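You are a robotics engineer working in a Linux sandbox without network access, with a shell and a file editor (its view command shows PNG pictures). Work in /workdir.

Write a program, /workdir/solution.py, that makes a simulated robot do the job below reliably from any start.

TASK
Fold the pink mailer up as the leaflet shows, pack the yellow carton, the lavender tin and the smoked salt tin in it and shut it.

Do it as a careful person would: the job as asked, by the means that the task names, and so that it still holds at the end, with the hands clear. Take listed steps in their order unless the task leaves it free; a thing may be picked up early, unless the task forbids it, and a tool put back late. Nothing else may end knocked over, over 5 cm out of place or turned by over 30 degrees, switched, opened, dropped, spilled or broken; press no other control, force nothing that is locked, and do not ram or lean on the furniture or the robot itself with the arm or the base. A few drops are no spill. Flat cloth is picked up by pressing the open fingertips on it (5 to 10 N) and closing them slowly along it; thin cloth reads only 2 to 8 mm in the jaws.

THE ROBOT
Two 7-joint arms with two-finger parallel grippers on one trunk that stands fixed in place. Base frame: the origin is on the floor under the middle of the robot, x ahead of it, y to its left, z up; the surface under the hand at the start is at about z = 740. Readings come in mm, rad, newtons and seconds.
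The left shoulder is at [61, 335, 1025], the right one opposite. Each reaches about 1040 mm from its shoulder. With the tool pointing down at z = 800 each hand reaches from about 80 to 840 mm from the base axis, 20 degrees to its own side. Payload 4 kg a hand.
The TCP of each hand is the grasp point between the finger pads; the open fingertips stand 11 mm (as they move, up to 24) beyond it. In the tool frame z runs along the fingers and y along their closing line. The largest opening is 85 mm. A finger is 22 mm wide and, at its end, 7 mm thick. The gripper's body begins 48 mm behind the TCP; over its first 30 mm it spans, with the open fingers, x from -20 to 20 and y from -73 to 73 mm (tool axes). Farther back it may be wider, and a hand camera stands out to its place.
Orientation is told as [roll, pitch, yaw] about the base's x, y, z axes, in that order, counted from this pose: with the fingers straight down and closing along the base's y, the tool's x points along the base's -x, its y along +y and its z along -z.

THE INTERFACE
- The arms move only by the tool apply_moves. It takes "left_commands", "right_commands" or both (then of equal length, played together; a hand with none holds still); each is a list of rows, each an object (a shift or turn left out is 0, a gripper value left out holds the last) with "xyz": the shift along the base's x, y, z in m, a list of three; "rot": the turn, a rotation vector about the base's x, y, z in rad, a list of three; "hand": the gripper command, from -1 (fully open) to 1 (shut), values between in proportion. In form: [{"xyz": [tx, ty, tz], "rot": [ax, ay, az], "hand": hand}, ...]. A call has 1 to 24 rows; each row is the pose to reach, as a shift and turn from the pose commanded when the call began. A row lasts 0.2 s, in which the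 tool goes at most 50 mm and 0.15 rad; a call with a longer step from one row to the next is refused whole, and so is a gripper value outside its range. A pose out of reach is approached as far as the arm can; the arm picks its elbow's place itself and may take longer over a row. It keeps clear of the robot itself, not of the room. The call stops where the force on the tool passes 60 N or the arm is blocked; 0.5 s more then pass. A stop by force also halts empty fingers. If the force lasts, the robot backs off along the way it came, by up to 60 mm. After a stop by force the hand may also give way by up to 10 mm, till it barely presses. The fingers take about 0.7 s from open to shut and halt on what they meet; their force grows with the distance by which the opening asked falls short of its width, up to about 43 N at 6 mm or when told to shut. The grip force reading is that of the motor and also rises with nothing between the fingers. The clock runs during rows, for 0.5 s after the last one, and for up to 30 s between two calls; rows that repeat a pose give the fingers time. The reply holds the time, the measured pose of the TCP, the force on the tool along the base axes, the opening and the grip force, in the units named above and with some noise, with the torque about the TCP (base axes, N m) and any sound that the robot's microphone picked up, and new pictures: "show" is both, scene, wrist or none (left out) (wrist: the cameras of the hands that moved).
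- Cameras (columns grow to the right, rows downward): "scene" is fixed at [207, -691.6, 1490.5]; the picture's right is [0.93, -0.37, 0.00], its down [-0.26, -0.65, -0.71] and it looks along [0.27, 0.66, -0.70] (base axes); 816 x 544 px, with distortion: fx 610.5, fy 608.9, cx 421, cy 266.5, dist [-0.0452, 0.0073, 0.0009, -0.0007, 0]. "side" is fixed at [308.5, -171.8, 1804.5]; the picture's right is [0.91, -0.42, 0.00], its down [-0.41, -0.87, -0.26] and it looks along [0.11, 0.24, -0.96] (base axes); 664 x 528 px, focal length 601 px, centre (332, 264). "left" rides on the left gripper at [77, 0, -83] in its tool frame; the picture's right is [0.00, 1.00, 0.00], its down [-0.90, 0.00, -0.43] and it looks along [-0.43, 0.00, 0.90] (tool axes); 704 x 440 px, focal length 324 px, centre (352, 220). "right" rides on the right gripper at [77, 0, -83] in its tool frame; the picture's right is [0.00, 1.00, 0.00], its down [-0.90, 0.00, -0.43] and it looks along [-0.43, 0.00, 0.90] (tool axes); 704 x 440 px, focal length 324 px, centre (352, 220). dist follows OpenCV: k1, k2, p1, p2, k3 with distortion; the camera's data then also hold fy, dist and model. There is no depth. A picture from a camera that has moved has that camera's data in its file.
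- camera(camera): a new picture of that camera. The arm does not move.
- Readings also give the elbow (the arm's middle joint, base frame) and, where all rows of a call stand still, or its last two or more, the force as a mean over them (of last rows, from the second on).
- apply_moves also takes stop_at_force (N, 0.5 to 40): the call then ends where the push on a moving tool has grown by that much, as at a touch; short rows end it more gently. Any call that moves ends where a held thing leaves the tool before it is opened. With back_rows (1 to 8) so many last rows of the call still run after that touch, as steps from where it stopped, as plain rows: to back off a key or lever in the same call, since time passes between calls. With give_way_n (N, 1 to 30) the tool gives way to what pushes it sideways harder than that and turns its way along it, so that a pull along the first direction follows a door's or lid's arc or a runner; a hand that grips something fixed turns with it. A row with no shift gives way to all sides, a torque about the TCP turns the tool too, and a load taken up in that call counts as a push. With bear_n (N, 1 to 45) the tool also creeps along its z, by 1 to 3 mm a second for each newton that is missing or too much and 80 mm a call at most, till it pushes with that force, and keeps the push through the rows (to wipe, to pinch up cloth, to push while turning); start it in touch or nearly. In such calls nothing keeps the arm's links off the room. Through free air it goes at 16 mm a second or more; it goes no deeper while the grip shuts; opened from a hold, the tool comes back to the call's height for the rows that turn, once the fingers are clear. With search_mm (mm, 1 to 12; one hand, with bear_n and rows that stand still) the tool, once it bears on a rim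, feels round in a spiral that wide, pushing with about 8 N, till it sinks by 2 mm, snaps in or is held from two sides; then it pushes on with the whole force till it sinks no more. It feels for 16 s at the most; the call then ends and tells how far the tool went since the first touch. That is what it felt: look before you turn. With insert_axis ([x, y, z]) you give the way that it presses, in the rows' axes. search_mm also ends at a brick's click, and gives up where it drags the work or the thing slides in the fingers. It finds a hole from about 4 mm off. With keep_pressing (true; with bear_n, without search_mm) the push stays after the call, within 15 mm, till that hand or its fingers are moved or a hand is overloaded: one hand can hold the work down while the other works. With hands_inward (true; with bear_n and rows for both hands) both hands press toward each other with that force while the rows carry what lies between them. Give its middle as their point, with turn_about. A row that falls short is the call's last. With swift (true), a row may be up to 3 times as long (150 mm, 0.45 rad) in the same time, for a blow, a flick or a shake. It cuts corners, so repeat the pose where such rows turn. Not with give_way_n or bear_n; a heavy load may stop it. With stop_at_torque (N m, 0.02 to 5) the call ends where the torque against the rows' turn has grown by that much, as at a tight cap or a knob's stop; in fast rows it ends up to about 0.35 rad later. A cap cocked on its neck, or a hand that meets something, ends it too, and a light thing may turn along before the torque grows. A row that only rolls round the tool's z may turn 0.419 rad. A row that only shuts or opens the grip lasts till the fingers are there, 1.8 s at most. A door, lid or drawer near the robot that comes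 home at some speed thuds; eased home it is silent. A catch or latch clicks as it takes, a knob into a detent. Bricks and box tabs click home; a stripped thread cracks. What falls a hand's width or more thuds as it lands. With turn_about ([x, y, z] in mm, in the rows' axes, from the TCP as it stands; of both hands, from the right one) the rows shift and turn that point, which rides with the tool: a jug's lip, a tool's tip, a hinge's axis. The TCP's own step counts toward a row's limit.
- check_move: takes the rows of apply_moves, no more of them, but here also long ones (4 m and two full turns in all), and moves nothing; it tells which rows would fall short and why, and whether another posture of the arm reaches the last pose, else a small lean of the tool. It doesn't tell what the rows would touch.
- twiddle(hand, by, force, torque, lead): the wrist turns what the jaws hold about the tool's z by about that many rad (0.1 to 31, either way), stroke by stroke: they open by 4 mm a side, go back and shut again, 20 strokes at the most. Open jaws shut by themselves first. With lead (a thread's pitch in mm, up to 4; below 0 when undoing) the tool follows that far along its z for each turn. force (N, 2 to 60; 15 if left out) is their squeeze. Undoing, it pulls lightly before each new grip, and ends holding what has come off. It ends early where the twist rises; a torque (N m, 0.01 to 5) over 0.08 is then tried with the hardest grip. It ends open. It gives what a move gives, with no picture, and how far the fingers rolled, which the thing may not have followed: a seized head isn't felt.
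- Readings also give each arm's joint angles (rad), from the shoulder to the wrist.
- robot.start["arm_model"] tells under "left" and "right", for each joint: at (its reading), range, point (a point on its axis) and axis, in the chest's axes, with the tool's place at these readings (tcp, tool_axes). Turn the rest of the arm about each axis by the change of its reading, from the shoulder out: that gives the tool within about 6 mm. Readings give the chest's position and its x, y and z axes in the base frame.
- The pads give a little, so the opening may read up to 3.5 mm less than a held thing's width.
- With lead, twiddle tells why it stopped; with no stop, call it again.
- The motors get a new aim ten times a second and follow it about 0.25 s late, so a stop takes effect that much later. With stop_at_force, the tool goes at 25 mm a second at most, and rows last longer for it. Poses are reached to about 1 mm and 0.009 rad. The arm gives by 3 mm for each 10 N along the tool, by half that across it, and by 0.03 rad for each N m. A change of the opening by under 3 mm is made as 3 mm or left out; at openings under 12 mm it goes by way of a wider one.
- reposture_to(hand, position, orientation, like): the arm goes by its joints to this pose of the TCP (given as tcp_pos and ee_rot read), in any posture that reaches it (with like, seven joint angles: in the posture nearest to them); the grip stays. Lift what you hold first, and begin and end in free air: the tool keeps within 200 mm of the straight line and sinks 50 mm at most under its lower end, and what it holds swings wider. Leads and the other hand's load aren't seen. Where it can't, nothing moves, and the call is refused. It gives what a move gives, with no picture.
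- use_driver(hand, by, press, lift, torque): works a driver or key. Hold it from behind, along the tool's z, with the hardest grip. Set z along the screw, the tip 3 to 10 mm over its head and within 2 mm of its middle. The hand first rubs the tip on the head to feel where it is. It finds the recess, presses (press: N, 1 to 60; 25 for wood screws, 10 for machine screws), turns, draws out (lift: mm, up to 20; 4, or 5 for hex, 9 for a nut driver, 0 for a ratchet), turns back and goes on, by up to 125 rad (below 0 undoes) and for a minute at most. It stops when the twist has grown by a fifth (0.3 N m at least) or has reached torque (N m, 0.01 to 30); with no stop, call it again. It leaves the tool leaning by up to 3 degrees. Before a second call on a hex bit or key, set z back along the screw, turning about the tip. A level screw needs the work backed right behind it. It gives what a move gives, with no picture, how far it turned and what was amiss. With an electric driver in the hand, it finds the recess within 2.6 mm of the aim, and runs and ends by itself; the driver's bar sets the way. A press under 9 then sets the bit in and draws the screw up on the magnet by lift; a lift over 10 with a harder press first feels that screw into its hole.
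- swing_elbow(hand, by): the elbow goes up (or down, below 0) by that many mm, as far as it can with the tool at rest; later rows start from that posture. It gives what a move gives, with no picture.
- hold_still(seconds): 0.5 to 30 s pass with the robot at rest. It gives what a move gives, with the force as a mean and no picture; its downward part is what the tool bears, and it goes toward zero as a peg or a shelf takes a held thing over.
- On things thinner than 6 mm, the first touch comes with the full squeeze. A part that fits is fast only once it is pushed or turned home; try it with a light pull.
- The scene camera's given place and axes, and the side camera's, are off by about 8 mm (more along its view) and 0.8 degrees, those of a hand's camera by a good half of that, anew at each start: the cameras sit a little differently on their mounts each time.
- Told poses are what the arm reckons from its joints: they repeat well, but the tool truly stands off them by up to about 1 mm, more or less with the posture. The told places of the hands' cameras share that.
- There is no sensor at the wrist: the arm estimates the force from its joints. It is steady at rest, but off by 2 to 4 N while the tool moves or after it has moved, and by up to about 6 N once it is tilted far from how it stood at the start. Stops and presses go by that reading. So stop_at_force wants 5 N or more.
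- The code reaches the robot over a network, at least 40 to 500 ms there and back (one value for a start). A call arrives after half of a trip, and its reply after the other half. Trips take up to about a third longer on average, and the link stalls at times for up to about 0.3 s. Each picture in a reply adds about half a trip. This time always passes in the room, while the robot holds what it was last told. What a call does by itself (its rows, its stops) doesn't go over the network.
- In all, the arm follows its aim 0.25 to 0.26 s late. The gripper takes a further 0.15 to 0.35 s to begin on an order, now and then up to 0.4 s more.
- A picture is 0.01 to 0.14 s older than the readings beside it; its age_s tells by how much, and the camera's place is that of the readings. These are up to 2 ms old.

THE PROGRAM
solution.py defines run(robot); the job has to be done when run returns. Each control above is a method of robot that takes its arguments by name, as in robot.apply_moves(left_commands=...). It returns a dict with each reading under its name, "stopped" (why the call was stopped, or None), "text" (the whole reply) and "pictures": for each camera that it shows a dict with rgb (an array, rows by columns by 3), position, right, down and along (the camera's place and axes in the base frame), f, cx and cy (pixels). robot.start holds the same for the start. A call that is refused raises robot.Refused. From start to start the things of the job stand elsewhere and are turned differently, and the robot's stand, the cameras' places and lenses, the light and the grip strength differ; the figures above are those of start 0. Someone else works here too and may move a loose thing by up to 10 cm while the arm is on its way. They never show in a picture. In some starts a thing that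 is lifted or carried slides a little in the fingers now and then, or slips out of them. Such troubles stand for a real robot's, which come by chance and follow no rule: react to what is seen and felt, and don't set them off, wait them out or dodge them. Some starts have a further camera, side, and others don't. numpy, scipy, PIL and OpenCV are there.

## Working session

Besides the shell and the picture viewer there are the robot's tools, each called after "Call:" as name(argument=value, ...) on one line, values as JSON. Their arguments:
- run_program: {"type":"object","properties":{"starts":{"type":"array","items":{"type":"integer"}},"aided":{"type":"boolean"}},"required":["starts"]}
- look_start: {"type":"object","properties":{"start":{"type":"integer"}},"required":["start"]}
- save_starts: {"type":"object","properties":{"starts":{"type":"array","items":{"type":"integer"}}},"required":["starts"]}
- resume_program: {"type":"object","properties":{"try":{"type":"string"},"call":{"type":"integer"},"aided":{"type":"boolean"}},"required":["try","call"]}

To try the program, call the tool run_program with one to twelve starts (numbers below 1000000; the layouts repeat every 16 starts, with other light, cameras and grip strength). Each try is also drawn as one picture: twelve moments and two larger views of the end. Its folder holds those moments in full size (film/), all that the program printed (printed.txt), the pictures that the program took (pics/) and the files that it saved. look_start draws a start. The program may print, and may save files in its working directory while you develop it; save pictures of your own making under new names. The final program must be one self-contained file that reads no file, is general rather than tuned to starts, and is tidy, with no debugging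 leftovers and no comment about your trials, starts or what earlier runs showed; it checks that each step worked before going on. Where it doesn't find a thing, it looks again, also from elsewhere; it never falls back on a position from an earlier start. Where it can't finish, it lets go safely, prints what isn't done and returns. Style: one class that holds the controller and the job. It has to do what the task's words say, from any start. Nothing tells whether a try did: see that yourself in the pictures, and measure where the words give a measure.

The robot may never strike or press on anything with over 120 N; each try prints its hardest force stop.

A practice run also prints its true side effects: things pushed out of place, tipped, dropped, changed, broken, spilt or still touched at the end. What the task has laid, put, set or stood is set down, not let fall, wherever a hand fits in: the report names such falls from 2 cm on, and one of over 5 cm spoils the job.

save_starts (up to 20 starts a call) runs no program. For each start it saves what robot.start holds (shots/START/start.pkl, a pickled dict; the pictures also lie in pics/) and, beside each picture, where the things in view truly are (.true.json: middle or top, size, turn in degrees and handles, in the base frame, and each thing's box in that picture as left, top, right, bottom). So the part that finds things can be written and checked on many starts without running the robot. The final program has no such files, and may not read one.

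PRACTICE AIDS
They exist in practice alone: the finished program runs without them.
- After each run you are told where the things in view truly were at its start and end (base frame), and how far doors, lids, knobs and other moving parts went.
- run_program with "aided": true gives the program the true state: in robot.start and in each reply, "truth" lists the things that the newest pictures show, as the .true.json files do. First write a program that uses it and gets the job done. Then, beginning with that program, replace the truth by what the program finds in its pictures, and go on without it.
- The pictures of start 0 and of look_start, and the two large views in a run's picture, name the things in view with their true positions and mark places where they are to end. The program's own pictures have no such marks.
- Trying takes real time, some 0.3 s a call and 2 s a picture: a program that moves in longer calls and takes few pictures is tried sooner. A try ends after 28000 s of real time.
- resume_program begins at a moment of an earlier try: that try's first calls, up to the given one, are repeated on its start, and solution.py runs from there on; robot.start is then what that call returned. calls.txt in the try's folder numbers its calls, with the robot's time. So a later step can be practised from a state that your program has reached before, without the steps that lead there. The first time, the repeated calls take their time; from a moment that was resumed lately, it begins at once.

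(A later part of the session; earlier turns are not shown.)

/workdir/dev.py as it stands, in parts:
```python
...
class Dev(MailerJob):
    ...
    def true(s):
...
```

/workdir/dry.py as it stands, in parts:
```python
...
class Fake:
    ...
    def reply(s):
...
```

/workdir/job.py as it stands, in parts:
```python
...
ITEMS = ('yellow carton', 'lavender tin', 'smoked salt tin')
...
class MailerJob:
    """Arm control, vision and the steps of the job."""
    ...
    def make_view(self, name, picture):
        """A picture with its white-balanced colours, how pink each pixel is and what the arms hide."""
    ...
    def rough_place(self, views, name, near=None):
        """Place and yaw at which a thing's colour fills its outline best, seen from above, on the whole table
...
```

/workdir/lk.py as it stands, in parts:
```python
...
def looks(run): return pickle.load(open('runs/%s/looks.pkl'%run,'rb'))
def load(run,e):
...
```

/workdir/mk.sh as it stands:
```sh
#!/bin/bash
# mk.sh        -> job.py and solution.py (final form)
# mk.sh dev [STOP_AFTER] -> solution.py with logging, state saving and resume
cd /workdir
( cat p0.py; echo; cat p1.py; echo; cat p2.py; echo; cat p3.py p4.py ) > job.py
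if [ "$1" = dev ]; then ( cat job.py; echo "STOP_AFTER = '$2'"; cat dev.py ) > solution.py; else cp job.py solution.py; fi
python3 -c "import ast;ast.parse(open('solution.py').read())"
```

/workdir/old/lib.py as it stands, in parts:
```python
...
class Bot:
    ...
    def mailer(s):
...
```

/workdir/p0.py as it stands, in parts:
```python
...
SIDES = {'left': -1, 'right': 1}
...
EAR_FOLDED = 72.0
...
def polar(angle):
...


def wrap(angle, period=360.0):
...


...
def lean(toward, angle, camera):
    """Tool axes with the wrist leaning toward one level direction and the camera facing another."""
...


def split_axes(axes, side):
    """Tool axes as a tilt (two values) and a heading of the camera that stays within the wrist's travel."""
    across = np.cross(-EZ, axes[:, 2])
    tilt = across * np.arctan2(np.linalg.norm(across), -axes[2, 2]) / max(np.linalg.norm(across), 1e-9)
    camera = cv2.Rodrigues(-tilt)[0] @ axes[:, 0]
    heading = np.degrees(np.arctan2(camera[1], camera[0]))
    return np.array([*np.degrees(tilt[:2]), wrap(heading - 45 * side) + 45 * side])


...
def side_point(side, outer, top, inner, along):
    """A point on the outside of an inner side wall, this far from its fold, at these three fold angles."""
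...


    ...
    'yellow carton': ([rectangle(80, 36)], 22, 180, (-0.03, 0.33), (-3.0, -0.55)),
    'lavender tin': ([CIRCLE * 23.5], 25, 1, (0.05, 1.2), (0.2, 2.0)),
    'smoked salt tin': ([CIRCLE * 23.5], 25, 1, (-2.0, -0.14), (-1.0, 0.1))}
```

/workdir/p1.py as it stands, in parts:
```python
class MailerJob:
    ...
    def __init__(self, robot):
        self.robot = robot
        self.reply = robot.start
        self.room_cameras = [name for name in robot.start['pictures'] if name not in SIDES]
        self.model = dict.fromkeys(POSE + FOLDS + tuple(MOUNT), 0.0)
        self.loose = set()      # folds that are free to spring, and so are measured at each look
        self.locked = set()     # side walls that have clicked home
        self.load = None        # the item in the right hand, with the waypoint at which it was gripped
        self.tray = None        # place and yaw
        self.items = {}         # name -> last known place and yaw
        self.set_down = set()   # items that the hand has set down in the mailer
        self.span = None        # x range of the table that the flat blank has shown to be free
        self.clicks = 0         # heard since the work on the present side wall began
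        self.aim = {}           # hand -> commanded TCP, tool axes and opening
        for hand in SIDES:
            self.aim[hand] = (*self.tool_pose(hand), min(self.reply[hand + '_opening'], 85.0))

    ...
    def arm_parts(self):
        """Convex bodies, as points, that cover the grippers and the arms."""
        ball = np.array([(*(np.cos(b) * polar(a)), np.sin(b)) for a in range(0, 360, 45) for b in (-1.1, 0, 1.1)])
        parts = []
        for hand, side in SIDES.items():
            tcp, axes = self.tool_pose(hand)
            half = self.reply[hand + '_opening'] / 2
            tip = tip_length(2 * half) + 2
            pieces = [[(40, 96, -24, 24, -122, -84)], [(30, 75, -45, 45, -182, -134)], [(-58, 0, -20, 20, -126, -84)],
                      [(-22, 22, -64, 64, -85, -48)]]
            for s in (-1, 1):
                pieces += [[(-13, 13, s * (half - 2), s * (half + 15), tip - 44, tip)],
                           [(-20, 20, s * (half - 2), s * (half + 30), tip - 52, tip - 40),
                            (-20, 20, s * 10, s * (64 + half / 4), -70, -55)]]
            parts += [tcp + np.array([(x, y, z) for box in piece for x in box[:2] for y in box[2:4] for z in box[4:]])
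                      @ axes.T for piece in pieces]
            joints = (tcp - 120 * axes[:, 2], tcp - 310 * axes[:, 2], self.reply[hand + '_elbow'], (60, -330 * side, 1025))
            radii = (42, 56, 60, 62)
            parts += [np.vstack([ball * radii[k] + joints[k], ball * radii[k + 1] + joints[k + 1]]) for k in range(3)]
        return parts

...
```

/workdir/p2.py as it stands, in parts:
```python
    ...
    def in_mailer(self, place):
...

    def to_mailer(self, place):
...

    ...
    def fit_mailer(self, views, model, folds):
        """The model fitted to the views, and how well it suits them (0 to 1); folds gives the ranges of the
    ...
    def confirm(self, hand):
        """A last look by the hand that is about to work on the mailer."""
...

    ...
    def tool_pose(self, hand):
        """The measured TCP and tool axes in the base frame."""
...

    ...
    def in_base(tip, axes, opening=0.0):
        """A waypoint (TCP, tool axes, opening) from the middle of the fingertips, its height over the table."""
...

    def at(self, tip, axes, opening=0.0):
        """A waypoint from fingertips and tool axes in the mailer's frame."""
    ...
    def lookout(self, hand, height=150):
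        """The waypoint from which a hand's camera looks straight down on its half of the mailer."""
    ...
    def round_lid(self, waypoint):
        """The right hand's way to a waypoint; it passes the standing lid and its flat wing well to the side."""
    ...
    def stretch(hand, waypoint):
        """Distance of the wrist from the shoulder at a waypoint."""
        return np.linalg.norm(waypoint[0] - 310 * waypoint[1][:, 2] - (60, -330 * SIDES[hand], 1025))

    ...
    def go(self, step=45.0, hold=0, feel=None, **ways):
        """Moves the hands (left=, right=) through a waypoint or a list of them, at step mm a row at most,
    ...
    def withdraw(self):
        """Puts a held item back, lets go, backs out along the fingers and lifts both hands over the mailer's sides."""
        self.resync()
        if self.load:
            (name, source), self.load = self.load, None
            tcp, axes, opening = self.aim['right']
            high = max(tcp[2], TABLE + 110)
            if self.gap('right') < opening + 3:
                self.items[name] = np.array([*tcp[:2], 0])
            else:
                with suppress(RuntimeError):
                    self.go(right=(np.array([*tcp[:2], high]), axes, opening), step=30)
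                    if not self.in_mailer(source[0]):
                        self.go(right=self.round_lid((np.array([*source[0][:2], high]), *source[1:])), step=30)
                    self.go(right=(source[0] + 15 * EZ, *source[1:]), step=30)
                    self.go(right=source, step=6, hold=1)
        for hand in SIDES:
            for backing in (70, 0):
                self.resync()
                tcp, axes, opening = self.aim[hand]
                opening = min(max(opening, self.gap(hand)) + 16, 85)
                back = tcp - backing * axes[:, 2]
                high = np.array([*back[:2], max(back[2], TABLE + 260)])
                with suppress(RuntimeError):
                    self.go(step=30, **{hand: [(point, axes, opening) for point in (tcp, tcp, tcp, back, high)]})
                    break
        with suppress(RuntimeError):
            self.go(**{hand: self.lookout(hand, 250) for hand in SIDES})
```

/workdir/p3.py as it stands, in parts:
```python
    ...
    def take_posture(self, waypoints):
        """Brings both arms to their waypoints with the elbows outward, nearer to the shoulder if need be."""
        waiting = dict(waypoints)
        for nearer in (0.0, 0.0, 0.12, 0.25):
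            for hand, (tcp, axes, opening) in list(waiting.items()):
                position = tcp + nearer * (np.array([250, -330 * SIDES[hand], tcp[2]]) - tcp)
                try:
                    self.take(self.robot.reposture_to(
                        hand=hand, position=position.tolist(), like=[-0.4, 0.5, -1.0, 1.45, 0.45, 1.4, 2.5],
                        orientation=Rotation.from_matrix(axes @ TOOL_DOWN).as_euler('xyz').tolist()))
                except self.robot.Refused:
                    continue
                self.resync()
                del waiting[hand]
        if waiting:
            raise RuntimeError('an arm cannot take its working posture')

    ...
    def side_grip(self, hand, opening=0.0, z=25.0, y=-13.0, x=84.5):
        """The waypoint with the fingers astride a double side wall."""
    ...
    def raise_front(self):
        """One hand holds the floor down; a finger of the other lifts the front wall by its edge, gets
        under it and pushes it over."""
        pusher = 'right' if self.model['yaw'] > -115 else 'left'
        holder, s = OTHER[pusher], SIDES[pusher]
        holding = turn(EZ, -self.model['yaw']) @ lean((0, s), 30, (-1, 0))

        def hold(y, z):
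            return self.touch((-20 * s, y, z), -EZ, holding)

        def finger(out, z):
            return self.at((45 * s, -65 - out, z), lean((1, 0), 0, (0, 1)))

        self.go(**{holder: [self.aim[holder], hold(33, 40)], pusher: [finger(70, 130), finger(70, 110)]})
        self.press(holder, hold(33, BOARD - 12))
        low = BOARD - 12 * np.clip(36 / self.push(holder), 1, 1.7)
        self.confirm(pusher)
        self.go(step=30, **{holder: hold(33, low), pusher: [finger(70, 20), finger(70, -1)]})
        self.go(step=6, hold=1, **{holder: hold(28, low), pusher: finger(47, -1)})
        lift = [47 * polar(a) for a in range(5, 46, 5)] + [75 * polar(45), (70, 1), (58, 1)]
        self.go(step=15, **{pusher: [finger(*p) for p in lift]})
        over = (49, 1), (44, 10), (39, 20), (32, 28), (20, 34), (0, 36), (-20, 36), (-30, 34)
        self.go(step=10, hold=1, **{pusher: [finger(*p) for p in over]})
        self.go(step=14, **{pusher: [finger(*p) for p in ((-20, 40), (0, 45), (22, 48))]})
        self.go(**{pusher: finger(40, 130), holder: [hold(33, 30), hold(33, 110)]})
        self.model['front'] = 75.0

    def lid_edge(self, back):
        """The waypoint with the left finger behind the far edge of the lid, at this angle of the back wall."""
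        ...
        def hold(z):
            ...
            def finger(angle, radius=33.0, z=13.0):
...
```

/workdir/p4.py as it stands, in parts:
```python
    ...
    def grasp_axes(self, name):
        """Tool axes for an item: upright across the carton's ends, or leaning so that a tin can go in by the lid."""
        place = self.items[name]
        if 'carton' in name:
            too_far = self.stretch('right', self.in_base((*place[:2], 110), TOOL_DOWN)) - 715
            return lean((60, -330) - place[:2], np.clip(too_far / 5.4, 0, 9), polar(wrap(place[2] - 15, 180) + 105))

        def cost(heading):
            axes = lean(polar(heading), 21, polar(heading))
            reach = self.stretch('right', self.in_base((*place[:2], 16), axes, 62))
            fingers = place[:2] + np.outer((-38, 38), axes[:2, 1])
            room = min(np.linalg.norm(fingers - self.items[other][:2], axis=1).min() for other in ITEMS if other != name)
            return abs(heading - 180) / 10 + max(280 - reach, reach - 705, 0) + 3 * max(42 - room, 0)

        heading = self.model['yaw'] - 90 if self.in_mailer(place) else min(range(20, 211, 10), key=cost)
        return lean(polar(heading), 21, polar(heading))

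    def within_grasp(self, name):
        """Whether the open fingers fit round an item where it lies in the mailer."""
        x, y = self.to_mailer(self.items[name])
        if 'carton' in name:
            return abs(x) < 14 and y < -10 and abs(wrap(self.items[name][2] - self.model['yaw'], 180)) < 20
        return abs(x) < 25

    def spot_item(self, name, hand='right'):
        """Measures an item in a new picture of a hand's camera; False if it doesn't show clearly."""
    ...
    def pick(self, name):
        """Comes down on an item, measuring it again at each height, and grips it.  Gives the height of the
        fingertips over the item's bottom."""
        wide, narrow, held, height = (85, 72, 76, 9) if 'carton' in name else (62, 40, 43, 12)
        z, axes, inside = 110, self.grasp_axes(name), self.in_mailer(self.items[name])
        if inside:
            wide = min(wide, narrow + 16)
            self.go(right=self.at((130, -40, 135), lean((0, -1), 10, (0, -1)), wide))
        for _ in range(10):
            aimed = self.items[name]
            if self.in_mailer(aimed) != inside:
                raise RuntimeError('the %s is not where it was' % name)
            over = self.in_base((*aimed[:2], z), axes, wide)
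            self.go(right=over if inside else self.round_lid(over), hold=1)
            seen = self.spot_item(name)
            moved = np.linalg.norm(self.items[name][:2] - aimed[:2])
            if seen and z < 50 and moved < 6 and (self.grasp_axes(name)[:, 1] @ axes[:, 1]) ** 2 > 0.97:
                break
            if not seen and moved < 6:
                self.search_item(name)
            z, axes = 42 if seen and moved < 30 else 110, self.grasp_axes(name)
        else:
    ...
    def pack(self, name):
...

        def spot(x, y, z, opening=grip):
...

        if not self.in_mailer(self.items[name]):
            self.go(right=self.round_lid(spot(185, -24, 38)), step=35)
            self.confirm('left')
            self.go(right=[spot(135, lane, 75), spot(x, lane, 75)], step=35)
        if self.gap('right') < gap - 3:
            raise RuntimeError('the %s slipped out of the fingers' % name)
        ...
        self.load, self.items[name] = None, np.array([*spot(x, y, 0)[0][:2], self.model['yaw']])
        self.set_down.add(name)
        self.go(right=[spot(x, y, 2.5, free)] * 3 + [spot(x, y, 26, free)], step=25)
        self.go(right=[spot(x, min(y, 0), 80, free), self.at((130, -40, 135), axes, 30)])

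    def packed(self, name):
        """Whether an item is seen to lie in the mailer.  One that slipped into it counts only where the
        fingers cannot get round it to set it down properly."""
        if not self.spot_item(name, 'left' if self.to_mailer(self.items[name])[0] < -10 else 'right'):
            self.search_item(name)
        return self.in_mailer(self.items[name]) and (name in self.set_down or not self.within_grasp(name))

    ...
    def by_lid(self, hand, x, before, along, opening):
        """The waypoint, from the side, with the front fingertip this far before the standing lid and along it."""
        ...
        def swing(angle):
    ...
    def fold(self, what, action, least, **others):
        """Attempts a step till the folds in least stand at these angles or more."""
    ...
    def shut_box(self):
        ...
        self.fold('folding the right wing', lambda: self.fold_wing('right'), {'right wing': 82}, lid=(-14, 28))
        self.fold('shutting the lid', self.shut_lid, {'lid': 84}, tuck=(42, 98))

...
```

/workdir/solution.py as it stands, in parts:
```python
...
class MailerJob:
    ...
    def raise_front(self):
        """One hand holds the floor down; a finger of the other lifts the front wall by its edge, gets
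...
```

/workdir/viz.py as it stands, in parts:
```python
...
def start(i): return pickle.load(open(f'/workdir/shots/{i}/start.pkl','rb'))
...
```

```bash
cd /workdir && python3 - <<'E'
def sub(f, pairs):
    s=open(f).read()
    for a,b in pairs:
        assert s.count(a)==1,(f,a,s.count(a))
        s=s.replace(a,b)
    open(f,'w').write(s)
sub('p0.py',[("(0.05, 1.2), (0.2, 2.0)","(0.22, 1.2), (0.2, 2.0)"),("(-2.0, -0.14), (-1.0, 0.1)","(-2.0, -0.09), (-1.0, 0.1)")])
sub('p1.py',[("        self.set_down = set()   # items that the hand has set down in the mailer\n","")])
sub('p2.py',[("""                    if not self.in_mailer(source[0]):
                        self.go(right=self.round_lid((np.array([*source[0][:2], high]), *source[1:])), step=30)
""","""                    self.go(right=self.round_lid((np.array([*source[0][:2], high]), *source[1:])), step=30)
""")])
sub('p3.py',[("""        self.go(step=30, **{holder: hold(33, low), pusher: [finger(70, 20), finger(70, -1)]})
        self.go(step=6, hold=1, **{holder: hold(28, low), pusher: finger(47, -1)})
""","""        self.go(step=30, **{pusher: finger(70, 11)})
        self.go(step=6, hold=1, **{holder: [hold(33, low), hold(28, low)], pusher: [finger(70, -1), finger(47, -1)]})
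""")])
sub('p4.py',[("""        heading = self.model['yaw'] - 90 if self.in_mailer(place) else min(range(20, 211, 10), key=cost)
""","""        heading = min(range(20, 211, 10), key=cost)
"""),
("""    def within_grasp(self, name):
        \"\"\"Whether the open fingers fit round an item where it lies in the mailer.\"\"\"
        x, y = self.to_mailer(self.items[name])
        if 'carton' in name:
            return abs(x) < 14 and y < -10 and abs(wrap(self.items[name][2] - self.model['yaw'], 180)) < 20
        return abs(x) < 25

""",""),
("""        z, axes, inside = 110, self.grasp_axes(name), self.in_mailer(self.items[name])
        if inside:
            wide = min(wide, narrow + 16)
            self.go(right=self.at((130, -40, 135), lean((0, -1), 10, (0, -1)), wide))
        for _ in range(10):
            aimed = self.items[name]
            if self.in_mailer(aimed) != inside:
                raise RuntimeError('the %s is not where it was' % name)
            over = self.in_base((*aimed[:2], z), axes, wide)
            self.go(right=over if inside else self.round_lid(over), hold=1)
""","""        z, axes = 110, self.grasp_axes(name)
        for _ in range(10):
            aimed = self.items[name]
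            if self.in_mailer(aimed):
                raise RuntimeError('the %s already lies in the mailer' % name)
            self.go(right=self.round_lid(self.in_base((*aimed[:2], z), axes, wide)), hold=1)
"""),
("""        if not self.in_mailer(self.items[name]):
            self.go(right=self.round_lid(spot(185, -24, 38)), step=35)
            self.confirm('left')
            self.go(right=[spot(135, lane, 75), spot(x, lane, 75)], step=35)
""","""        self.go(right=self.round_lid(spot(185, -24, 38)), step=35)
        self.confirm('left')
        self.go(right=[spot(135, lane, 75), spot(x, lane, 75)], step=35)
"""),
("        self.set_down.add(name)\n",""),
("""        \"\"\"Whether an item is seen to lie in the mailer.  One that slipped into it counts only where the
        fingers cannot get round it to set it down properly.\"\"\"
""","""        \"\"\"Whether an item is seen to lie in the mailer.\"\"\"
"""),
("return self.in_mailer(self.items[name]) and (name in self.set_down or not self.within_grasp(name))","return self.in_mailer(self.items[name])"),
("{'lid': 84}, tuck=(42, 98))","{'lid': 84}, lid=(0, 91), tuck=(42, 98))"),
])
E
./mk.sh; cat > t2.py <<'E'
from lk import *
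for run in ['053_start71','053_start67']+[r[5:] for r in sorted(glob.glob('runs/052_*'))]:
    for e in looks(run):
        if 'fit' in e and e['folds'] and e['folds'].get('lid',(0,0))[1]>100:
            j,vs=load(run,e); f={**e['folds'],'lid':(0,91)}
            m,s=j.fit_mailer(vs,dict(e['model']),f); print(run,e['n'],'%.2f'%s,*['%s %.0f (%.0f)'%(k,m[k],e['true'][k]) for k in ('lid','tuck','left wing','right wing')])
E
python3 t2.py
```

```text
053_start71 273 0.94 lid 75 (75) tuck 94 (101) left wing 89 (89) right wing 91 (90)
053_start67 275 0.93 lid 33 (32) tuck 69 (69) left wing 88 (87) right wing 89 (88)
053_start67 293 0.93 lid 34 (32) tuck 69 (71) left wing 89 (87) right wing 91 (88)
053_start67 308 0.93 lid 90 (91) tuck 87 (88) left wing 89 (89) right wing 91 (89)
052_start47 263 0.96 lid 87 (91) tuck 84 (88) left wing 89 (89) right wing 90 (89)
052_start48 267 0.96 lid 88 (91) tuck 82 (88) left wing 90 (90) right wing 88 (89)
052_start49 263 0.96 lid 88 (91) tuck 82 (88) left wing 89 (89) right wing 90 (89)
052_start50 264 0.97 lid 89 (91) tuck 80 (88) left wing 89 (89) right wing 89 (89)
052_start51 266 0.97 lid 88 (91) tuck 82 (88) left wing 129 (89) right wing 89 (89)
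052_start52 266 0.97 lid 88 (91) tuck 80 (88) left wing 89 (89) right wing 96 (96)
052_start53 264 0.97 lid 88 (91) tuck 80 (88) left wing 96 (96) right wing 88 (89)
052_start54 284 0.97 lid 89 (91) tuck 80 (88) left wing 87 (89) right wing 88 (89)
052_start56 277 0.97 lid 88 (91) tuck 80 (88) left wing 89 (89) right wing 88 (89)
052_start58 265 0.97 lid 88 (91) tuck 82 (88) left wing 90 (89) right wing 90 (90)
052_start59 262 0.97 lid 88 (91) tuck 82 (88) left wing 88 (89) right wing 91 (91)
052_start63 266 0.97 lid 89 (91) tuck 80 (88) left wing 90 (90) right wing 89 (89)
```

```bash
cd /workdir && cat > t2.py <<'E'
from lk import *
import json,sys
class R: pass
for s in sorted(map(int,os.listdir('shots'))):
    if s<int(sys.argv[1]): continue
    r=R(); r.start=pickle.load(open('shots/%d/start.pkl'%s,'rb')); j=MailerJob(r)
    T={}
    for f in glob.glob('shots/%d/pics/*.true.json'%s):
        d=json.load(open(f)); d=d.get('things',d) if isinstance(d,dict) else d
        for t in d: T[t['name']]=t
    allv={n:j.make_view(n,p) for n,p in r.start['pictures'].items()}
    out=[s]
    for names in (list(allv),[n for n in allv if n!='side']):
        vs=[allv[n] for n in names]; b=j.rough_place(vs,'blank'); t=j.rough_place(vs,'tray'); m=T['pink mailer']
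        tt=[v for k,v in T.items() if 'tray' in k][0]
        e=lambda p,q: '--' if p is None else '%.0f'%np.linalg.norm(p[:2]-np.array(q['centre'][:2]))
        out+=['| blank',e(b,m),'--' if b is None else '%.0f'%wrap(b[2]-m['yaw']),'tray',e(t,tt),'items',*[e(j.rough_place(vs,n,t),T[n]) if n in T and t is not None else '??' for n in ITEMS]]
    print(*out)
E
python3 t2.py 0
```

```text
0 | blank 10 0 tray 4 items 5 3 8 | blank 11 0 tray 4 items 5 3 8
1 | blank 6 1 tray 5 items 6 4 3 | blank 6 1 tray 5 items 2 8 6
2 | blank 3 0 tray 3 items 9 7 4 | blank 1 0 tray 5 items 9 7 4
3 | blank 2 -2 tray 3 items 3 4 8 | blank 2 -2 tray 1 items 3 6 8Traceback (most recent call last):
  File "/workdir/t2.py", line 15, in <module>
    tt=[v for k,v in T.items() if 'tray' in k][0]
       ~~~~~~~~~~~~~~~~~~~~~~~~~~~~~~~~~~~~~~~^^^
IndexError: list index out of range
```

```bash
cd /workdir && sed -i "s/tt=\[v for k,v in T.items() if 'tray' in k\]\[0\]/tt=([v for k,v in T.items() if 'tray' in k]+[dict(centre=[0,0])])[0]/" t2.py && python3 t2.py 4
```

```text
4 | blank 3 0 tray 579 items 1 2 1 | blank 3 0 tray 579 items 1 2 1
5 | blank 8 1 tray 1 items 2 4 1 | blank 12 1 tray 1 items 2 4 4
6 | blank 5 -2 tray 1 items 3 3 6 | blank 3 -2 tray 4 items 5 3 6
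7 | blank 1 1 tray 726 items 2 7 2 | blank 1 1 tray 726 items 2 7 2
8 | blank 7 0 tray 421 items 9 10 10 | blank 15 0 tray 414 items 61 10 13
9 | blank 1 -1 tray 4 items 3 2 2 | blank 3 -1 tray 4 items 6 2 7
10 | blank 8 0 tray 7 items 6 4 4 | blank 8 0 tray 7 items 6 4 4
11 | blank 1 -1 tray 599 items 5 5 4 | blank 1 -1 tray 598 items 9 9 4
12 | blank 4 2 tray 6 items 1 10 8 | blank 20 -3 tray 10 items 5 10 8
13 | blank 3 2 tray 6 items 9 5 6 | blank 3 2 tray 6 items 9 5 6
14 | blank 2 0 tray 3 items 2 4 3 | blank 5 0 tray 6 items 4 4 3
15 | blank 3 -2 tray 2 items 6 4 5 | blank 3 -2 tray 2 items 4 4 5
1000 | blank 3 0 tray 8 items 7 4 10 | blank 4 0 tray 14 items 7 4 13
1001 | blank 7 -1 tray 4 items 3 2 2 | blank 12 -1 tray 6 items 3 4 5
1002 | blank 4 0 tray 3 items 0 1 1 | blank 4 0 tray 3 items 0 5 1
1003 | blank 5 -1 tray 603 items 6 5 6 | blank 9 -1 tray 602 items 6 8 6
1004 | blank 6 2 tray 3 items 4 3 1 | blank 9 2 tray 3 items 4 1 1
1005 | blank 6 2 tray 4 items 5 7 5 | blank 8 2 tray 9 items 5 10 9
1006 | blank 4 0 tray 6 items 2 6 1 | blank 4 0 tray 10 items 6 6 1
1007 | blank 4 -2 tray 4 items 0 6 2 | blank 4 -2 tray 4 items 0 6 2
1008 | blank 8 0 tray 6 items 5 9 4 | blank 12 0 tray 6 items 9 9 4
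1009 | blank 3 1 tray 4 items 10 8 3 | blank 3 1 tray 4 items 10 8 3
1010 | blank 5 0 tray 1 items 3 2 2 | blank 5 0 tray 1 items 3 2 2
1011 | blank 4 -2 tray 465 items 3 4 3 | blank 4 -2 tray 465 items 5 4 3
1012 | blank 3 0 tray 6 items 3 2 3 | blank 15 -5 tray 5 items 3 2 6
1013 | blank 8 2 tray 555 items 7 7 8 | blank 7 2 tray 549 items 7 7 8
1014 | blank 3 -2 tray 1 items 7 3 3 | blank 5 -2 tray 3 items 11 3 3
1015 | blank 6 1 tray 729 items 4 5 5 | blank 6 1 tray 729 items 2 3 5
1016 | blank 7 0 tray 10 items 4 4 10 | blank 3 0 tray 12 items 2 4 10
1017 | blank 12 -1 tray 9 items 8 4 5 | blank 19 -1 tray 6 items 6 4 5
1018 | blank 7 0 tray 6 items 4 1 5 | blank 7 0 tray 6 items 4 5 5
1019 | blank 4 0 tray 9 items 10 11 7 | blank 1 0 tray 7 items 10 11 10
```

```bash
cd /workdir && python3 - <<'E'
def sub(f, pairs):
    s=open(f).read()
    for a,b in pairs:
        assert s.count(a)==1,(f,a,s.count(a))
        s=s.replace(a,b)
    open(f,'w').write(s)
sub('p1.py',[("""            joints = (tcp - 120 * axes[:, 2], tcp - 310 * axes[:, 2], self.reply[hand + '_elbow'], (60, -330 * side, 1025))
""","""            joints = tcp - 120 * axes[:, 2], tcp - 310 * axes[:, 2], self.reply[hand + '_elbow'], SHOULDER[hand]
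"""),("for hand, side in SIDES.items():\n            tcp, axes = self.tool_pose(hand)","for hand in SIDES:\n            tcp, axes = self.tool_pose(hand)")])
sub('p0.py',[("POSE = ","SHOULDER = {hand: np.array([60.0, -330.0 * s, 1025.0]) for hand, s in SIDES.items()}\nPOSE = ")])
sub('p2.py',[("- (60, -330 * SIDES[hand], 1025))","- SHOULDER[hand])")])
sub('p4.py',[("lean((60, -330) - place[:2], np.clip(too_far / 5.4, 0, 9), polar(wrap(place[2] - 15, 180) + 105))",
 "lean(SHOULDER['right'][:2] - place[:2], np.clip(too_far / 5.4, 0, 9),\n                        polar(wrap(place[2] - 15, 180) + 105))")])
sub('p3.py',[("np.array([250, -330 * SIDES[hand], tcp[2]])","np.array([250, SHOULDER[hand][1], tcp[2]])")])
E
awk 'length>120{print FILENAME":"FNR": "$0}' p0.py p1.py p2.py p3.py p4.py
```

```text
p3.py:148:             self.slide_to(goal, ('left', lambda: self.side_grip('left', 0, 26, -25)), right=lambda: self.lookout('right', 250))
p3.py:240:         self.go(left=[self.lid_edge(a) for a in (min(max(self.model['back'], 28) - 6, 22), *range(29, 100, 7), 104)], hold=3)
p3.py:241:         self.go(left=[self.lid_edge(a) for a in (95, 85, 75, 65, 55)] + [self.at((-20, 210, 230), lean((1, 0), 0, (1, 0)))])
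p3.py:307:             self.go(hold=5, **{hand: way + [finger(a, np.interp(a, (-60, -15), (44, 33))) for a in range(-60, 136, 15)]})
p3.py:308:             self.go(**{hand: [finger(a) for a in (115, 95, 75, 55)] + [finger(45, 55, 20), self.at((s * 160, 0, 25), square)]})
p3.py:331:         self.go(hold=1, **{hand: way + [self.at((s * 235, -12, 50), axes), self.at((s * 215, -12, 120), lean((s, 0), 35, (-s, 0)), 30)]})
p3.py:352:         self.go(**{hand: [finger(side_point(s, 90, k / 2, k / 2, 44), 39.4 - k / 5) for k in range(30, 91, 10) if k > kink]})
p3.py:363:         self.go(**{hand: [self.side_grip(hand, opening, z, x=85) for opening, z in ((13, 13), (24, 13), (24, 15), (24, 74))]})
p4.py:16:             room = min(np.linalg.norm(fingers - self.items[other][:2], axis=1).min() for other in ITEMS if other != name)
p4.py:145:         self.go(hold=2, **{hand: [swing(a) for a in range(-30, 121, 15)] + shutting + [self.by_lid(hand, 42, 8, 52, 13)]})
p4.py:171:         self.go(left=[self.at((0, 85, 240), axes), finger(-45, 44)] + [finger(a) for a in range(-22, 119, 20)], step=25, hold=2)
p4.py:172:         self.go(left=[finger(a) for a in (100, 80, 60, 40)] + [self.at((-20, 20, 225), axes), self.at((-170, 0, 225), axes)], step=35)
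p4.py:232:         self.fold('setting the back wall', self.set_back, {'back': 88}, **{side + ' back ear': (-63, 0) for side in SIDES})
p4.py:233:         self.fold('setting the front wall', self.set_front, {'front': 82}, **{side + ' front ear': (-63, 0) for side in SIDES})
p4.py:236:                       {side + ' front ear': EAR_FOLDED, side + ' back ear': EAR_FOLDED}, front=(70, 105), back=(70, 105))
```

```bash
cd /workdir && python3 - <<'E'
def sub(f, pairs):
    s=open(f).read()
    for a,b in pairs:
        assert s.count(a)==1,(f,a,s.count(a))
        s=s.replace(a,b)
    open(f,'w').write(s)
sub('p3.py',[
("""self.side_grip('left', 0, 26, -25)), right=lambda: self.lookout('right', 250))""",
"""self.side_grip('left', 0, 26, -25)),
                          right=lambda: self.lookout('right', 250))"""),
("""        self.go(left=[self.lid_edge(a) for a in (min(max(self.model['back'], 28) - 6, 22), *range(29, 100, 7), 104)], hold=3)
        self.go(left=[self.lid_edge(a) for a in (95, 85, 75, 65, 55)] + [self.at((-20, 210, 230), lean((1, 0), 0, (1, 0)))])
""","""        self.go(left=[self.lid_edge(a) for a in (*range(22, 100, 7), 104)], hold=3)
        self.go(left=[self.lid_edge(a) for a in range(95, 54, -10)] + [self.at((-20, 210, 230), upright((1, 0)))])
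"""),
("""            self.go(hold=5, **{hand: way + [finger(a, np.interp(a, (-60, -15), (44, 33))) for a in range(-60, 136, 15)]})
            self.go(**{hand: [finger(a) for a in (115, 95, 75, 55)] + [finger(45, 55, 20), self.at((s * 160, 0, 25), square)]})
""","""            way += [finger(a, np.interp(a, (-60, -15), (44, 33))) for a in range(-60, 136, 15)]
            self.go(hold=5, **{hand: way})
            way = [finger(a) for a in (115, 95, 75, 55)] + [finger(45, 55, 20), self.at((s * 160, 0, 25), square)]
            self.go(**{hand: way})
"""),
("""        self.go(hold=1, **{hand: way + [self.at((s * 235, -12, 50), axes), self.at((s * 215, -12, 120), lean((s, 0), 35, (-s, 0)), 30)]})
""","""        way += [self.at((s * 235, -12, 50), axes), self.at((s * 215, -12, 120), lean((s, 0), 35, (-s, 0)), 30)]
        self.go(hold=1, **{hand: way})
"""),
("""        self.go(**{hand: [finger(side_point(s, 90, k / 2, k / 2, 44), 39.4 - k / 5) for k in range(30, 91, 10) if k > kink]})
""","""        self.go(**{hand: [finger(side_point(s, 90, k / 2, k / 2, 44), 39.4 - k / 5)
                          for k in range(30, 91, 10) if k > kink]})
"""),
("""        self.go(**{hand: [self.side_grip(hand, opening, z, x=85) for opening, z in ((13, 13), (24, 13), (24, 15), (24, 74))]})
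""","""        self.go(**{hand: [self.side_grip(hand, opening, z, x=85)
                          for opening, z in ((13, 13), (24, 13), (24, 15), (24, 74))]})
"""),
])
sub('p4.py',[
("""            room = min(np.linalg.norm(fingers - self.items[other][:2], axis=1).min() for other in ITEMS if other != name)
""","""            room = min(np.linalg.norm(fingers - self.items[other][:2], axis=1).min()
                       for other in ITEMS if other != name)
"""),
("""        self.go(hold=2, **{hand: [swing(a) for a in range(-30, 121, 15)] + shutting + [self.by_lid(hand, 42, 8, 52, 13)]})
""","""        pinched = self.by_lid(hand, 42, 8, 52, 13)
        self.go(hold=2, **{hand: [swing(a) for a in range(-30, 121, 15)] + shutting + [pinched]})
"""),
("""        self.go(left=[self.at((0, 85, 240), axes), finger(-45, 44)] + [finger(a) for a in range(-22, 119, 20)], step=25, hold=2)
        self.go(left=[finger(a) for a in (100, 80, 60, 40)] + [self.at((-20, 20, 225), axes), self.at((-170, 0, 225), axes)], step=35)
""","""        way = [self.at((0, 85, 240), axes), finger(-45, 44)] + [finger(a) for a in range(-22, 119, 20)]
        self.go(left=way, step=25, hold=2)
        way = [finger(a) for a in (100, 80, 60, 40)] + [self.at((-20, 20, 225), axes), self.at((-170, 0, 225), axes)]
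        self.go(left=way, step=35)
"""),
("""        self.fold('setting the back wall', self.set_back, {'back': 88}, **{side + ' back ear': (-63, 0) for side in SIDES})
        self.fold('setting the front wall', self.set_front, {'front': 82}, **{side + ' front ear': (-63, 0) for side in SIDES})
""","""        for wall, action, least in (('back', self.set_back, 88), ('front', self.set_front, 82)):
            self.fold('setting the %s wall' % wall, action, {wall: least},
                      **{'%s %s ear' % (side, wall): (-63, 0) for side in SIDES})
"""),
("""                      {side + ' front ear': EAR_FOLDED, side + ' back ear': EAR_FOLDED}, front=(70, 105), back=(70, 105))
""","""                      dict.fromkeys((side + ' front ear', side + ' back ear'), EAR_FOLDED),
                      front=(70, 105), back=(70, 105))
"""),
])
import re
sub('p0.py',[('''def split_axes(''','''def upright(camera):
    """Tool axes with the fingers straight down and the camera facing a level direction."""
    return lean((1, 0), 0, camera)


def split_axes(''')])
for f in ('p2.py','p3.py','p4.py'):
    s=open(f).read(); s=re.sub(r"lean\(\(1, 0\), 0, (\(\d, \d\))\)",r"upright(\1)",s); open(f,'w').write(s)
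E
./mk.sh; awk 'length>120' solution.py; grep -n "upright(" solution.py | wc -l; python3 -m pyflakes solution.py 2>/dev/null; cat dry.py | head -50; wc solution.py
```

```text
7
"""python3 dry.py START [all]: the job against a perfect robot; prints reach, arm and panel clearances"""
import numpy as np, geo, sys, viz, os
ns={}; exec(open('job.py').read(),ns); globals().update(ns)
np.set_printoptions(precision=0, suppress=True, linewidth=200)
def dist(q, model):
    out={}; rots,shifts=panel_frames(model)
    for i,n in enumerate(PANELS):
        p=(q-shifts[i])@rots[i]; d=(p@PLANES[i,:,:3].T-PLANES[i,:,3]); d2=d[:,:8][:,abs(PLANES[i,:8,2])<.5].max(1); dz=abs(p[:,2]-1.5)-1.5
        out[n]=np.where((d2>0)|(dz>0),np.hypot(np.maximum(d2,0),np.maximum(dz,0)),np.maximum(d2,dz))
    return out
class Fake:
    class Refused(Exception): pass
    def __init__(s,start):
        s.start=dict(start); s.r=dict(start); s.n=0; s.notes={}
        s.pose={h:(np.array(start[h+'_tcp_pos'],float),Rotation.from_euler('xyz',start[h+'_ee_rot']).as_matrix()@TOOL_DOWN) for h in SIDES}; s.op={h:85 for h in SIDES}
    def reply(s):
        for h,(p,R) in s.pose.items():
            s.r[h+'_tcp_pos']=p.tolist(); s.r[h+'_ee_rot']=Rotation.from_matrix(R@TOOL_DOWN).as_euler('xyz').tolist(); s.r[h+'_contact_force']=[0,0,20]
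            f=[x.function for x in __import__('inspect').stack(0)]
            s.r[h+'_opening']=max(s.op[h], 9 if 'grip_side' in f else 3 if 'pinch_front' in f or 'fold_tuck' in f else (80 if s.op[h]>70 else 47) if 'pack' in f else 0)
        s.r.update(text='heard: click',stopped=None,pictures={}); return dict(s.r)
    def hold_still(s,seconds): s.r['clock']+=seconds; return s.reply()
    def reposture_to(s,hand,position,orientation,like):
        s.pose[hand]=(np.array(position),Rotation.from_euler('xyz',orientation).as_matrix()@TOOL_DOWN); return s.reply()
    def apply_moves(s,left_commands=None,right_commands=None,**kw):
        b=s.job; cmds={h:c for h,c in (('left',left_commands),('right',right_commands)) if c}; base=dict(s.pose); n=len(next(iter(cmds.values())))
        st=[x for x in __import__('inspect').stack(0) if x.function not in('apply_moves','go','press','<lambda>')][0]; where='%s:%d'%(st.function,st.lineno); notes=s.notes.setdefault((b.what,where),{})
        for i in range(n):
            prev=dict(s.pose)
            for h,c in cmds.items():
                s.pose[h]=(base[h][0]+np.array(c[i]['xyz'])*1000,Rotation.from_rotvec(c[i]['rot']).as_matrix()@base[h][1]); s.op[h]=(1-c[i]['hand'])*42.5
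                assert -1<=c[i]['hand']<=1 and np.linalg.norm(s.pose[h][0]-prev[h][0])<50 and Rotation.from_matrix(s.pose[h][1]@prev[h][1].T).magnitude()<.15,(where,i)
                d=b.stretch(h,s.pose[h])
                if not 250<d<732: notes.setdefault(h[0]+' REACH',[]).append(d)
                hd=split_axes(s.pose[h][1],SIDES[h])[2]*SIDES[h]
                if not -95<hd<212: notes.setdefault(h[0]+' HEADING',[]).append(hd)
            for h in cmds if PANEL(where,b.what) else ():
                pts,names=geo.gripper(s.op[h]); pts,names=pts[::3],names[::3]
                for f in (1.0,0.5):
                    if f<1 and np.linalg.norm(s.pose[h][0]-prev[h][0])<12: break
                    p=f*s.pose[h][0]+(1-f)*prev[h][0]; R=s.pose[h][1]; q=pts@R.T+p+R[:,2]*tip_length(s.op[h]); ds=dist(q,b.model); ds['table']=q[:,2]-740
                    for pn,d in ds.items():
                        for part in set(names[d<3]):
                            if part in('tip','finger') and pn in('table','floor'): continue
                            notes.setdefault('%s %s~%s'%(h[0],part,pn if ' ' not in pn else ''.join(w[0] for w in pn.split())),[]).append(d[names==part].min())
            a,c=[s.pose[h][0][None]-np.linspace(-20,310,23)[:,None]*s.pose[h][1][:,2] for h in SIDES]; rad=np.interp(np.linspace(-20,310,23),[-20,20,60,310],[15,30,52,52])
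            gap=(np.linalg.norm(a[:,None]-c[None],axis=2)-rad[:,None]-rad[None]).min()
            if gap<6: notes.setdefault('ARMS',[]).append(gap)
        s.r['clock']+=0.2*n+0.9; return s.reply()
class Dry(MailerJob):
 1369  9067 74732 solution.py
```

```bash
cd /workdir
cp solution.py old/final_v1.py; python3 dry.py 6 2>&1 | tail -5 | cut -c1-200
```

```text
== start 6 span [325. 743.] tray [ 682.  -30. -174.] W [(425, 254), (425, 254), (425, 254), (425, 254)]
The mailer is folded, packed and shut.
   time 669
```

Call:
run_program(starts=[100,101,102,103,104,105,106,107,108,109,110,111])

```text
start 100: the program ran to its end; ended at 603 s after 269 calls; force stops 0; side effects: none; picture: runs/055_start100/film.png
truly, at the start (base frame, mm): pink mailer middle [403.0, 202.0, 741.0], turned -20.0 degrees; yellow carton middle [501.0, -36.0, 755.0], turned -104.0 degrees; pink mailer inside top [404.0, 205.0, 743.0], turned -20.0 degrees; lavender tin middle [657.0, -74.0, 756.0], turned -104.0 degrees; smoked salt tin middle [579.0, -55.0, 756.0], turned -104.0 degrees; pink mailer right back ear middle [533.0, 242.0, 741.0], turned to 0.0 degrees (shut 90.0, open 0.0); pink mailer back wall middle [432.0, 281.0, 741.0], turned to -0.0 degrees (shut 90.0, open 0.0); pink mailer right outer wall middle [514.0, 160.0, 741.0], turned to -0.0 degrees (shut 90.0, open 0.0); pink mailer right lid wing middle [554.0, 325.0, 741.0], turned to 0.0 degrees (shut 90.0, open 0.0); pink mailer lid middle [461.0, 359.0, 741.0], turned to -0.0 degrees (shut 90.0, open 0.0); pink mailer right wall top middle [546.0, 149.0, 741.0], turned to 0.0 degrees (shut 90.0, open 0.0); pink mailer right inner wall middle [577.0, 137.0, 741.0], turned to 0.0 degrees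 (shut 90.0, open 0.0); pink mailer left back ear middle [329.0, 317.0, 741.0], turned to 0.0 degrees (shut 90.0, open 0.0); pink mailer right front ear middle [476.0, 86.0, 741.0], turned to -0.0 degrees (shut 90.0, open 0.0); pink mailer front wall middle [373.0, 123.0, 741.0], turned to 0.0 degrees (shut 90.0, open 0.0); pink mailer tuck flap middle [488.0, 433.0, 741.0], turned to -0.0 degrees (shut 90.0, open 0.0)
truly, at the end (base frame, mm): pink mailer middle [425.0, 229.0, 741.0], turned -90.0 degrees; yellow carton middle [402.0, 230.0, 754.0], turned -91.0 degrees; pink mailer inside top [429.0, 229.0, 743.0], turned -90.0 degrees; lavender tin middle [448.0, 276.0, 755.0], turned -102.0 degrees; smoked salt tin middle [450.0, 210.0, 755.0], turned -105.0 degrees; pink mailer right wall top middle [425.0, 144.0, 803.0], turned to 90.0 degrees (shut 90.0, open 0.0); pink mailer left wall top middle [426.0, 315.0, 802.0], turned to 92.9 degrees (shut 90.0, open 0.0); pink mailer right outer wall middle [425.0, 141.0, 772.0], turned to 89.5 degrees (shut 90.0, open 0.0); pink mailer right lid wing middle [426.0, 152.0, 778.0], turned to 89.0 degrees (shut 90.0, open 0.0); pink mailer left outer wall middle [426.0, 318.0, 772.0], turned to 89.6 degrees (shut 90.0, open 0.0); pink mailer left lid wing middle [427.0, 307.0, 778.0], turned to 89.0 degrees (shut 90.0, open 0.0); pink mailer right front ear middle [394.0, 144.0, 771.0], turned to 89.5 degrees (shut 90.0, open 0.0); pink mailer right inner wall middle [425.0, 148.0, 773.0], turned to 89.3 degrees (shut 90.0, open 0.0); pink mailer left front ear middle [395.0, 315.0, 771.0], turned to 89.5 degrees (shut 90.0, open 0.0); pink mailer left inner wall middle [426.0, 311.0, 772.0], turned to 86.4 degrees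 (shut 90.0, open 0.0); pink mailer right back ear middle [454.0, 144.0, 770.0], turned to 89.5 degrees (shut 90.0, open 0.0)
truly, parts that move: pink mailer right back ear turns from 90 (shut) to 0 (open) degrees: 0 at the start, -78.8 to 162.6 on the way, 89.5 at the end; pink mailer back wall turns from 90 (shut) to 0 (open) degrees: -0 at the start, -0.1 to 163.7 on the way, 91.2 at the end; pink mailer right outer wall turns from 90 (shut) to 0 (open) degrees: -0 at the start, -0 to 90.5 on the way, 89.5 at the end; pink mailer right lid wing turns from 90 (shut) to 0 (open) degrees: 0 at the start, -0.3 to 164.7 on the way, 89 at the end; pink mailer lid turns from 90 (shut) to 0 (open) degrees: -0 at the start, -2.1 to 91.3 on the way, 91.3 at the end; pink mailer right wall top turns from 90 (shut) to 0 (open) degrees: 0 at the start, -0.6 to 98.3 on the way, 90 at the end; pink mailer right inner wall turns from 90 (shut) to 0 (open) degrees: 0 at the start, 0 to 110.3 on the way, 89.3 at the end; pink mailer left back ear turns from 90 (shut) to 0 (open) degrees: 0 at the start, -78.8 to 156.9 on the way, 90 at the end
The mailer is folded, packed and shut.

start 101: the program ran to its end; ended at 565 s after 269 calls; force stops 0; side effects: none; picture: runs/055_start101/film.png
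truly, at the start (base frame, mm): pink mailer middle [449.0, 220.0, 741.0], turned -41.0 degrees; yellow carton middle [498.0, -324.0, 755.0], turned 8.0 degrees; pink mailer inside top [452.0, 223.0, 743.0], turned -41.0 degrees; lavender tin middle [477.0, -166.0, 756.0], turned 8.0 degrees; smoked salt tin middle [488.0, -245.0, 756.0], turned 8.0 degrees; orange prep tray middle [488.0, -247.0, 745.0], turned 8.0 degrees; pink mailer front wall middle [394.0, 157.0, 741.0], turned to 0.0 degrees (shut 90.0, open 0.0); pink mailer right front ear middle [476.0, 85.0, 741.0], turned to -0.0 degrees (shut 90.0, open 0.0); pink mailer right outer wall middle [539.0, 141.0, 741.0], turned to -0.0 degrees (shut 90.0, open 0.0); pink mailer right wall top middle [564.0, 118.0, 741.0], turned to 0.0 degrees (shut 90.0, open 0.0); pink mailer right inner wall middle [589.0, 96.0, 741.0], turned to 0.0 degrees (shut 90.0, open 0.0); pink mailer left front ear middle [313.0, 229.0, 741.0], turned to -0.0 degrees (shut 90.0, open 0.0); pink mailer back wall middle [505.0, 283.0, 741.0], turned to -0.0 degrees (shut 90.0, open 0.0); pink mailer right back ear middle [586.0, 210.0, 741.0], turned to 0.0 degrees (shut 90.0, open 0.0); pink mailer left outer wall middle [360.0, 298.0, 741.0], turned to -0.0 degrees (shut 90.0, open 0.0); napkin middle [626.0, -484.0, 757.0], its own corners [[604.0, -485.0, 740.0], [559.0, -557.0, 741.0], [653.0, -486.0, 741.0], [661.0, -360.0, 743.0]], 23% lying open
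truly, at the end (base frame, mm): pink mailer middle [425.0, 232.0, 741.0], turned -90.0 degrees; yellow carton middle [402.0, 233.0, 754.0], turned 90.0 degrees; pink mailer inside top [429.0, 232.0, 743.0], turned -90.0 degrees; lavender tin middle [447.0, 279.0, 755.0], turned 8.0 degrees; smoked salt tin middle [447.0, 215.0, 755.0], turned 8.0 degrees; pink mailer right wall top middle [426.0, 147.0, 803.0], turned to 90.0 degrees (shut 90.0, open 0.0); pink mailer left wall top middle [425.0, 318.0, 802.0], turned to 92.9 degrees (shut 90.0, open 0.0); pink mailer right outer wall middle [426.0, 144.0, 772.0], turned to 89.5 degrees (shut 90.0, open 0.0); pink mailer right lid wing middle [427.0, 155.0, 778.0], turned to 89.0 degrees (shut 90.0, open 0.0); pink mailer left outer wall middle [425.0, 321.0, 772.0], turned to 89.6 degrees (shut 90.0, open 0.0); pink mailer left lid wing middle [426.0, 310.0, 778.0], turned to 89.0 degrees (shut 90.0, open 0.0); pink mailer right front ear middle [395.0, 147.0, 771.0], turned to 89.5 degrees (shut 90.0, open 0.0); pink mailer right inner wall middle [426.0, 151.0, 773.0], turned to 89.3 degrees (shut 90.0, open 0.0); pink mailer left front ear middle [394.0, 317.0, 771.0], turned to 89.5 degrees (shut 90.0, open 0.0); pink mailer left inner wall middle [425.0, 314.0, 772.0], turned to 86.4 degrees (shut 90.0, open 0.0); pink mailer right back ear middle [455.0, 147.0, 770.0], turned to 89.5 degrees (shut 90.0, open 0.0)
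truly, parts that move: pink mailer front wall turns from 90 (shut) to 0 (open) degrees: 0 at the start, 0 to 159.7 on the way, 89.2 at the end; pink mailer right front ear turns from 90 (shut) to 0 (open) degrees: -0 at the start, -68.2 to 156.1 on the way, 89.5 at the end; pink mailer right outer wall turns from 90 (shut) to 0 (open) degrees: -0 at the start, -0 to 90.5 on the way, 89.5 at the end; pink mailer right wall top turns from 90 (shut) to 0 (open) degrees: 0 at the start, -0.6 to 98.8 on the way, 90 at the end; pink mailer right inner wall turns from 90 (shut) to 0 (open) degrees: 0 at the start, 0 to 109.9 on the way, 89.3 at the end; pink mailer left front ear turns from 90 (shut) to 0 (open) degrees: -0 at the start, -68.2 to 158.6 on the way, 89.5 at the end; pink mailer back wall turns from 90 (shut) to 0 (open) degrees: -0 at the start, -0.1 to 163.8 on the way, 91.2 at the end; pink mailer right back ear turns from 90 (shut) to 0 (open) degrees: 0 at the start, -78.8 to 172 on the way, 89.5 at the end
The mailer is folded, packed and shut.

start 102: the program ran to its end; ended at 541 s after 278 calls; force stops 1, the hardest at 60 N; side effects: none; picture: runs/055_start102/film.png
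truly, at the start (base frame, mm): pink mailer middle [464.0, 230.0, 741.0], turned -73.0 degrees; yellow carton middle [673.0, 49.0, 755.0], turned -174.0 degrees; pink mailer inside top [468.0, 231.0, 743.0], turned -73.0 degrees; lavender tin middle [690.0, -110.0, 756.0], turned -174.0 degrees; smoked salt tin middle [682.0, -30.0, 756.0], turned -174.0 degrees; pink mailer left back ear middle [512.0, 358.0, 741.0], turned to 0.0 degrees (shut 90.0, open 0.0); pink mailer left outer wall middle [429.0, 344.0, 741.0], turned to -0.0 degrees (shut 90.0, open 0.0); pink mailer left wall top middle [420.0, 376.0, 741.0], turned to 0.0 degrees (shut 90.0, open 0.0); pink mailer back wall middle [545.0, 254.0, 741.0], turned to -0.0 degrees (shut 90.0, open 0.0); pink mailer left inner wall middle [410.0, 408.0, 741.0], turned to 0.0 degrees (shut 90.0, open 0.0); pink mailer left lid wing middle [596.0, 373.0, 741.0], turned to 0.0 degrees (shut 90.0, open 0.0); pink mailer left front ear middle [353.0, 310.0, 741.0], turned to -0.0 degrees (shut 90.0, open 0.0); pink mailer lid middle [624.0, 278.0, 741.0], turned to -0.0 degrees (shut 90.0, open 0.0); pink mailer front wall middle [383.0, 205.0, 741.0], turned to 0.0 degrees (shut 90.0, open 0.0); pink mailer right inner wall middle [518.0, 51.0, 741.0], turned to 0.0 degrees (shut 90.0, open 0.0); pink mailer right back ear middle [575.0, 150.0, 741.0], turned to 0.0 degrees (shut 90.0, open 0.0)
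truly, at the end (base frame, mm): pink mailer middle [424.0, 259.0, 741.0], turned -90.0 degrees; yellow carton middle [400.0, 261.0, 754.0], turned -90.0 degrees; pink mailer inside top [428.0, 259.0, 743.0], turned -90.0 degrees; lavender tin middle [447.0, 305.0, 755.0], turned -166.0 degrees; smoked salt tin middle [446.0, 240.0, 755.0], turned -174.0 degrees; pink mailer right wall top middle [423.0, 174.0, 803.0], turned to 90.1 degrees (shut 90.0, open 0.0); pink mailer left wall top middle [424.0, 344.0, 802.0], turned to 92.8 degrees (shut 90.0, open 0.0); pink mailer right outer wall middle [423.0, 170.0, 772.0], turned to 89.5 degrees (shut 90.0, open 0.0); pink mailer right lid wing middle [424.0, 183.0, 778.0], turned to 91.2 degrees (shut 90.0, open 0.0); pink mailer left outer wall middle [425.0, 348.0, 772.0], turned to 89.6 degrees (shut 90.0, open 0.0); pink mailer left lid wing middle [425.0, 336.0, 778.0], turned to 89.0 degrees (shut 90.0, open 0.0); pink mailer right front ear middle [393.0, 174.0, 771.0], turned to 89.5 degrees (shut 90.0, open 0.0); pink mailer right inner wall middle [423.0, 178.0, 773.0], turned to 89.3 degrees (shut 90.0, open 0.0); pink mailer left front ear middle [394.0, 344.0, 771.0], turned to 89.5 degrees (shut 90.0, open 0.0); pink mailer left inner wall middle [424.0, 340.0, 772.0], turned to 86.5 degrees (shut 90.0, open 0.0); pink mailer right back ear middle [453.0, 174.0, 770.0], turned to 89.5 degrees (shut 90.0, open 0.0)
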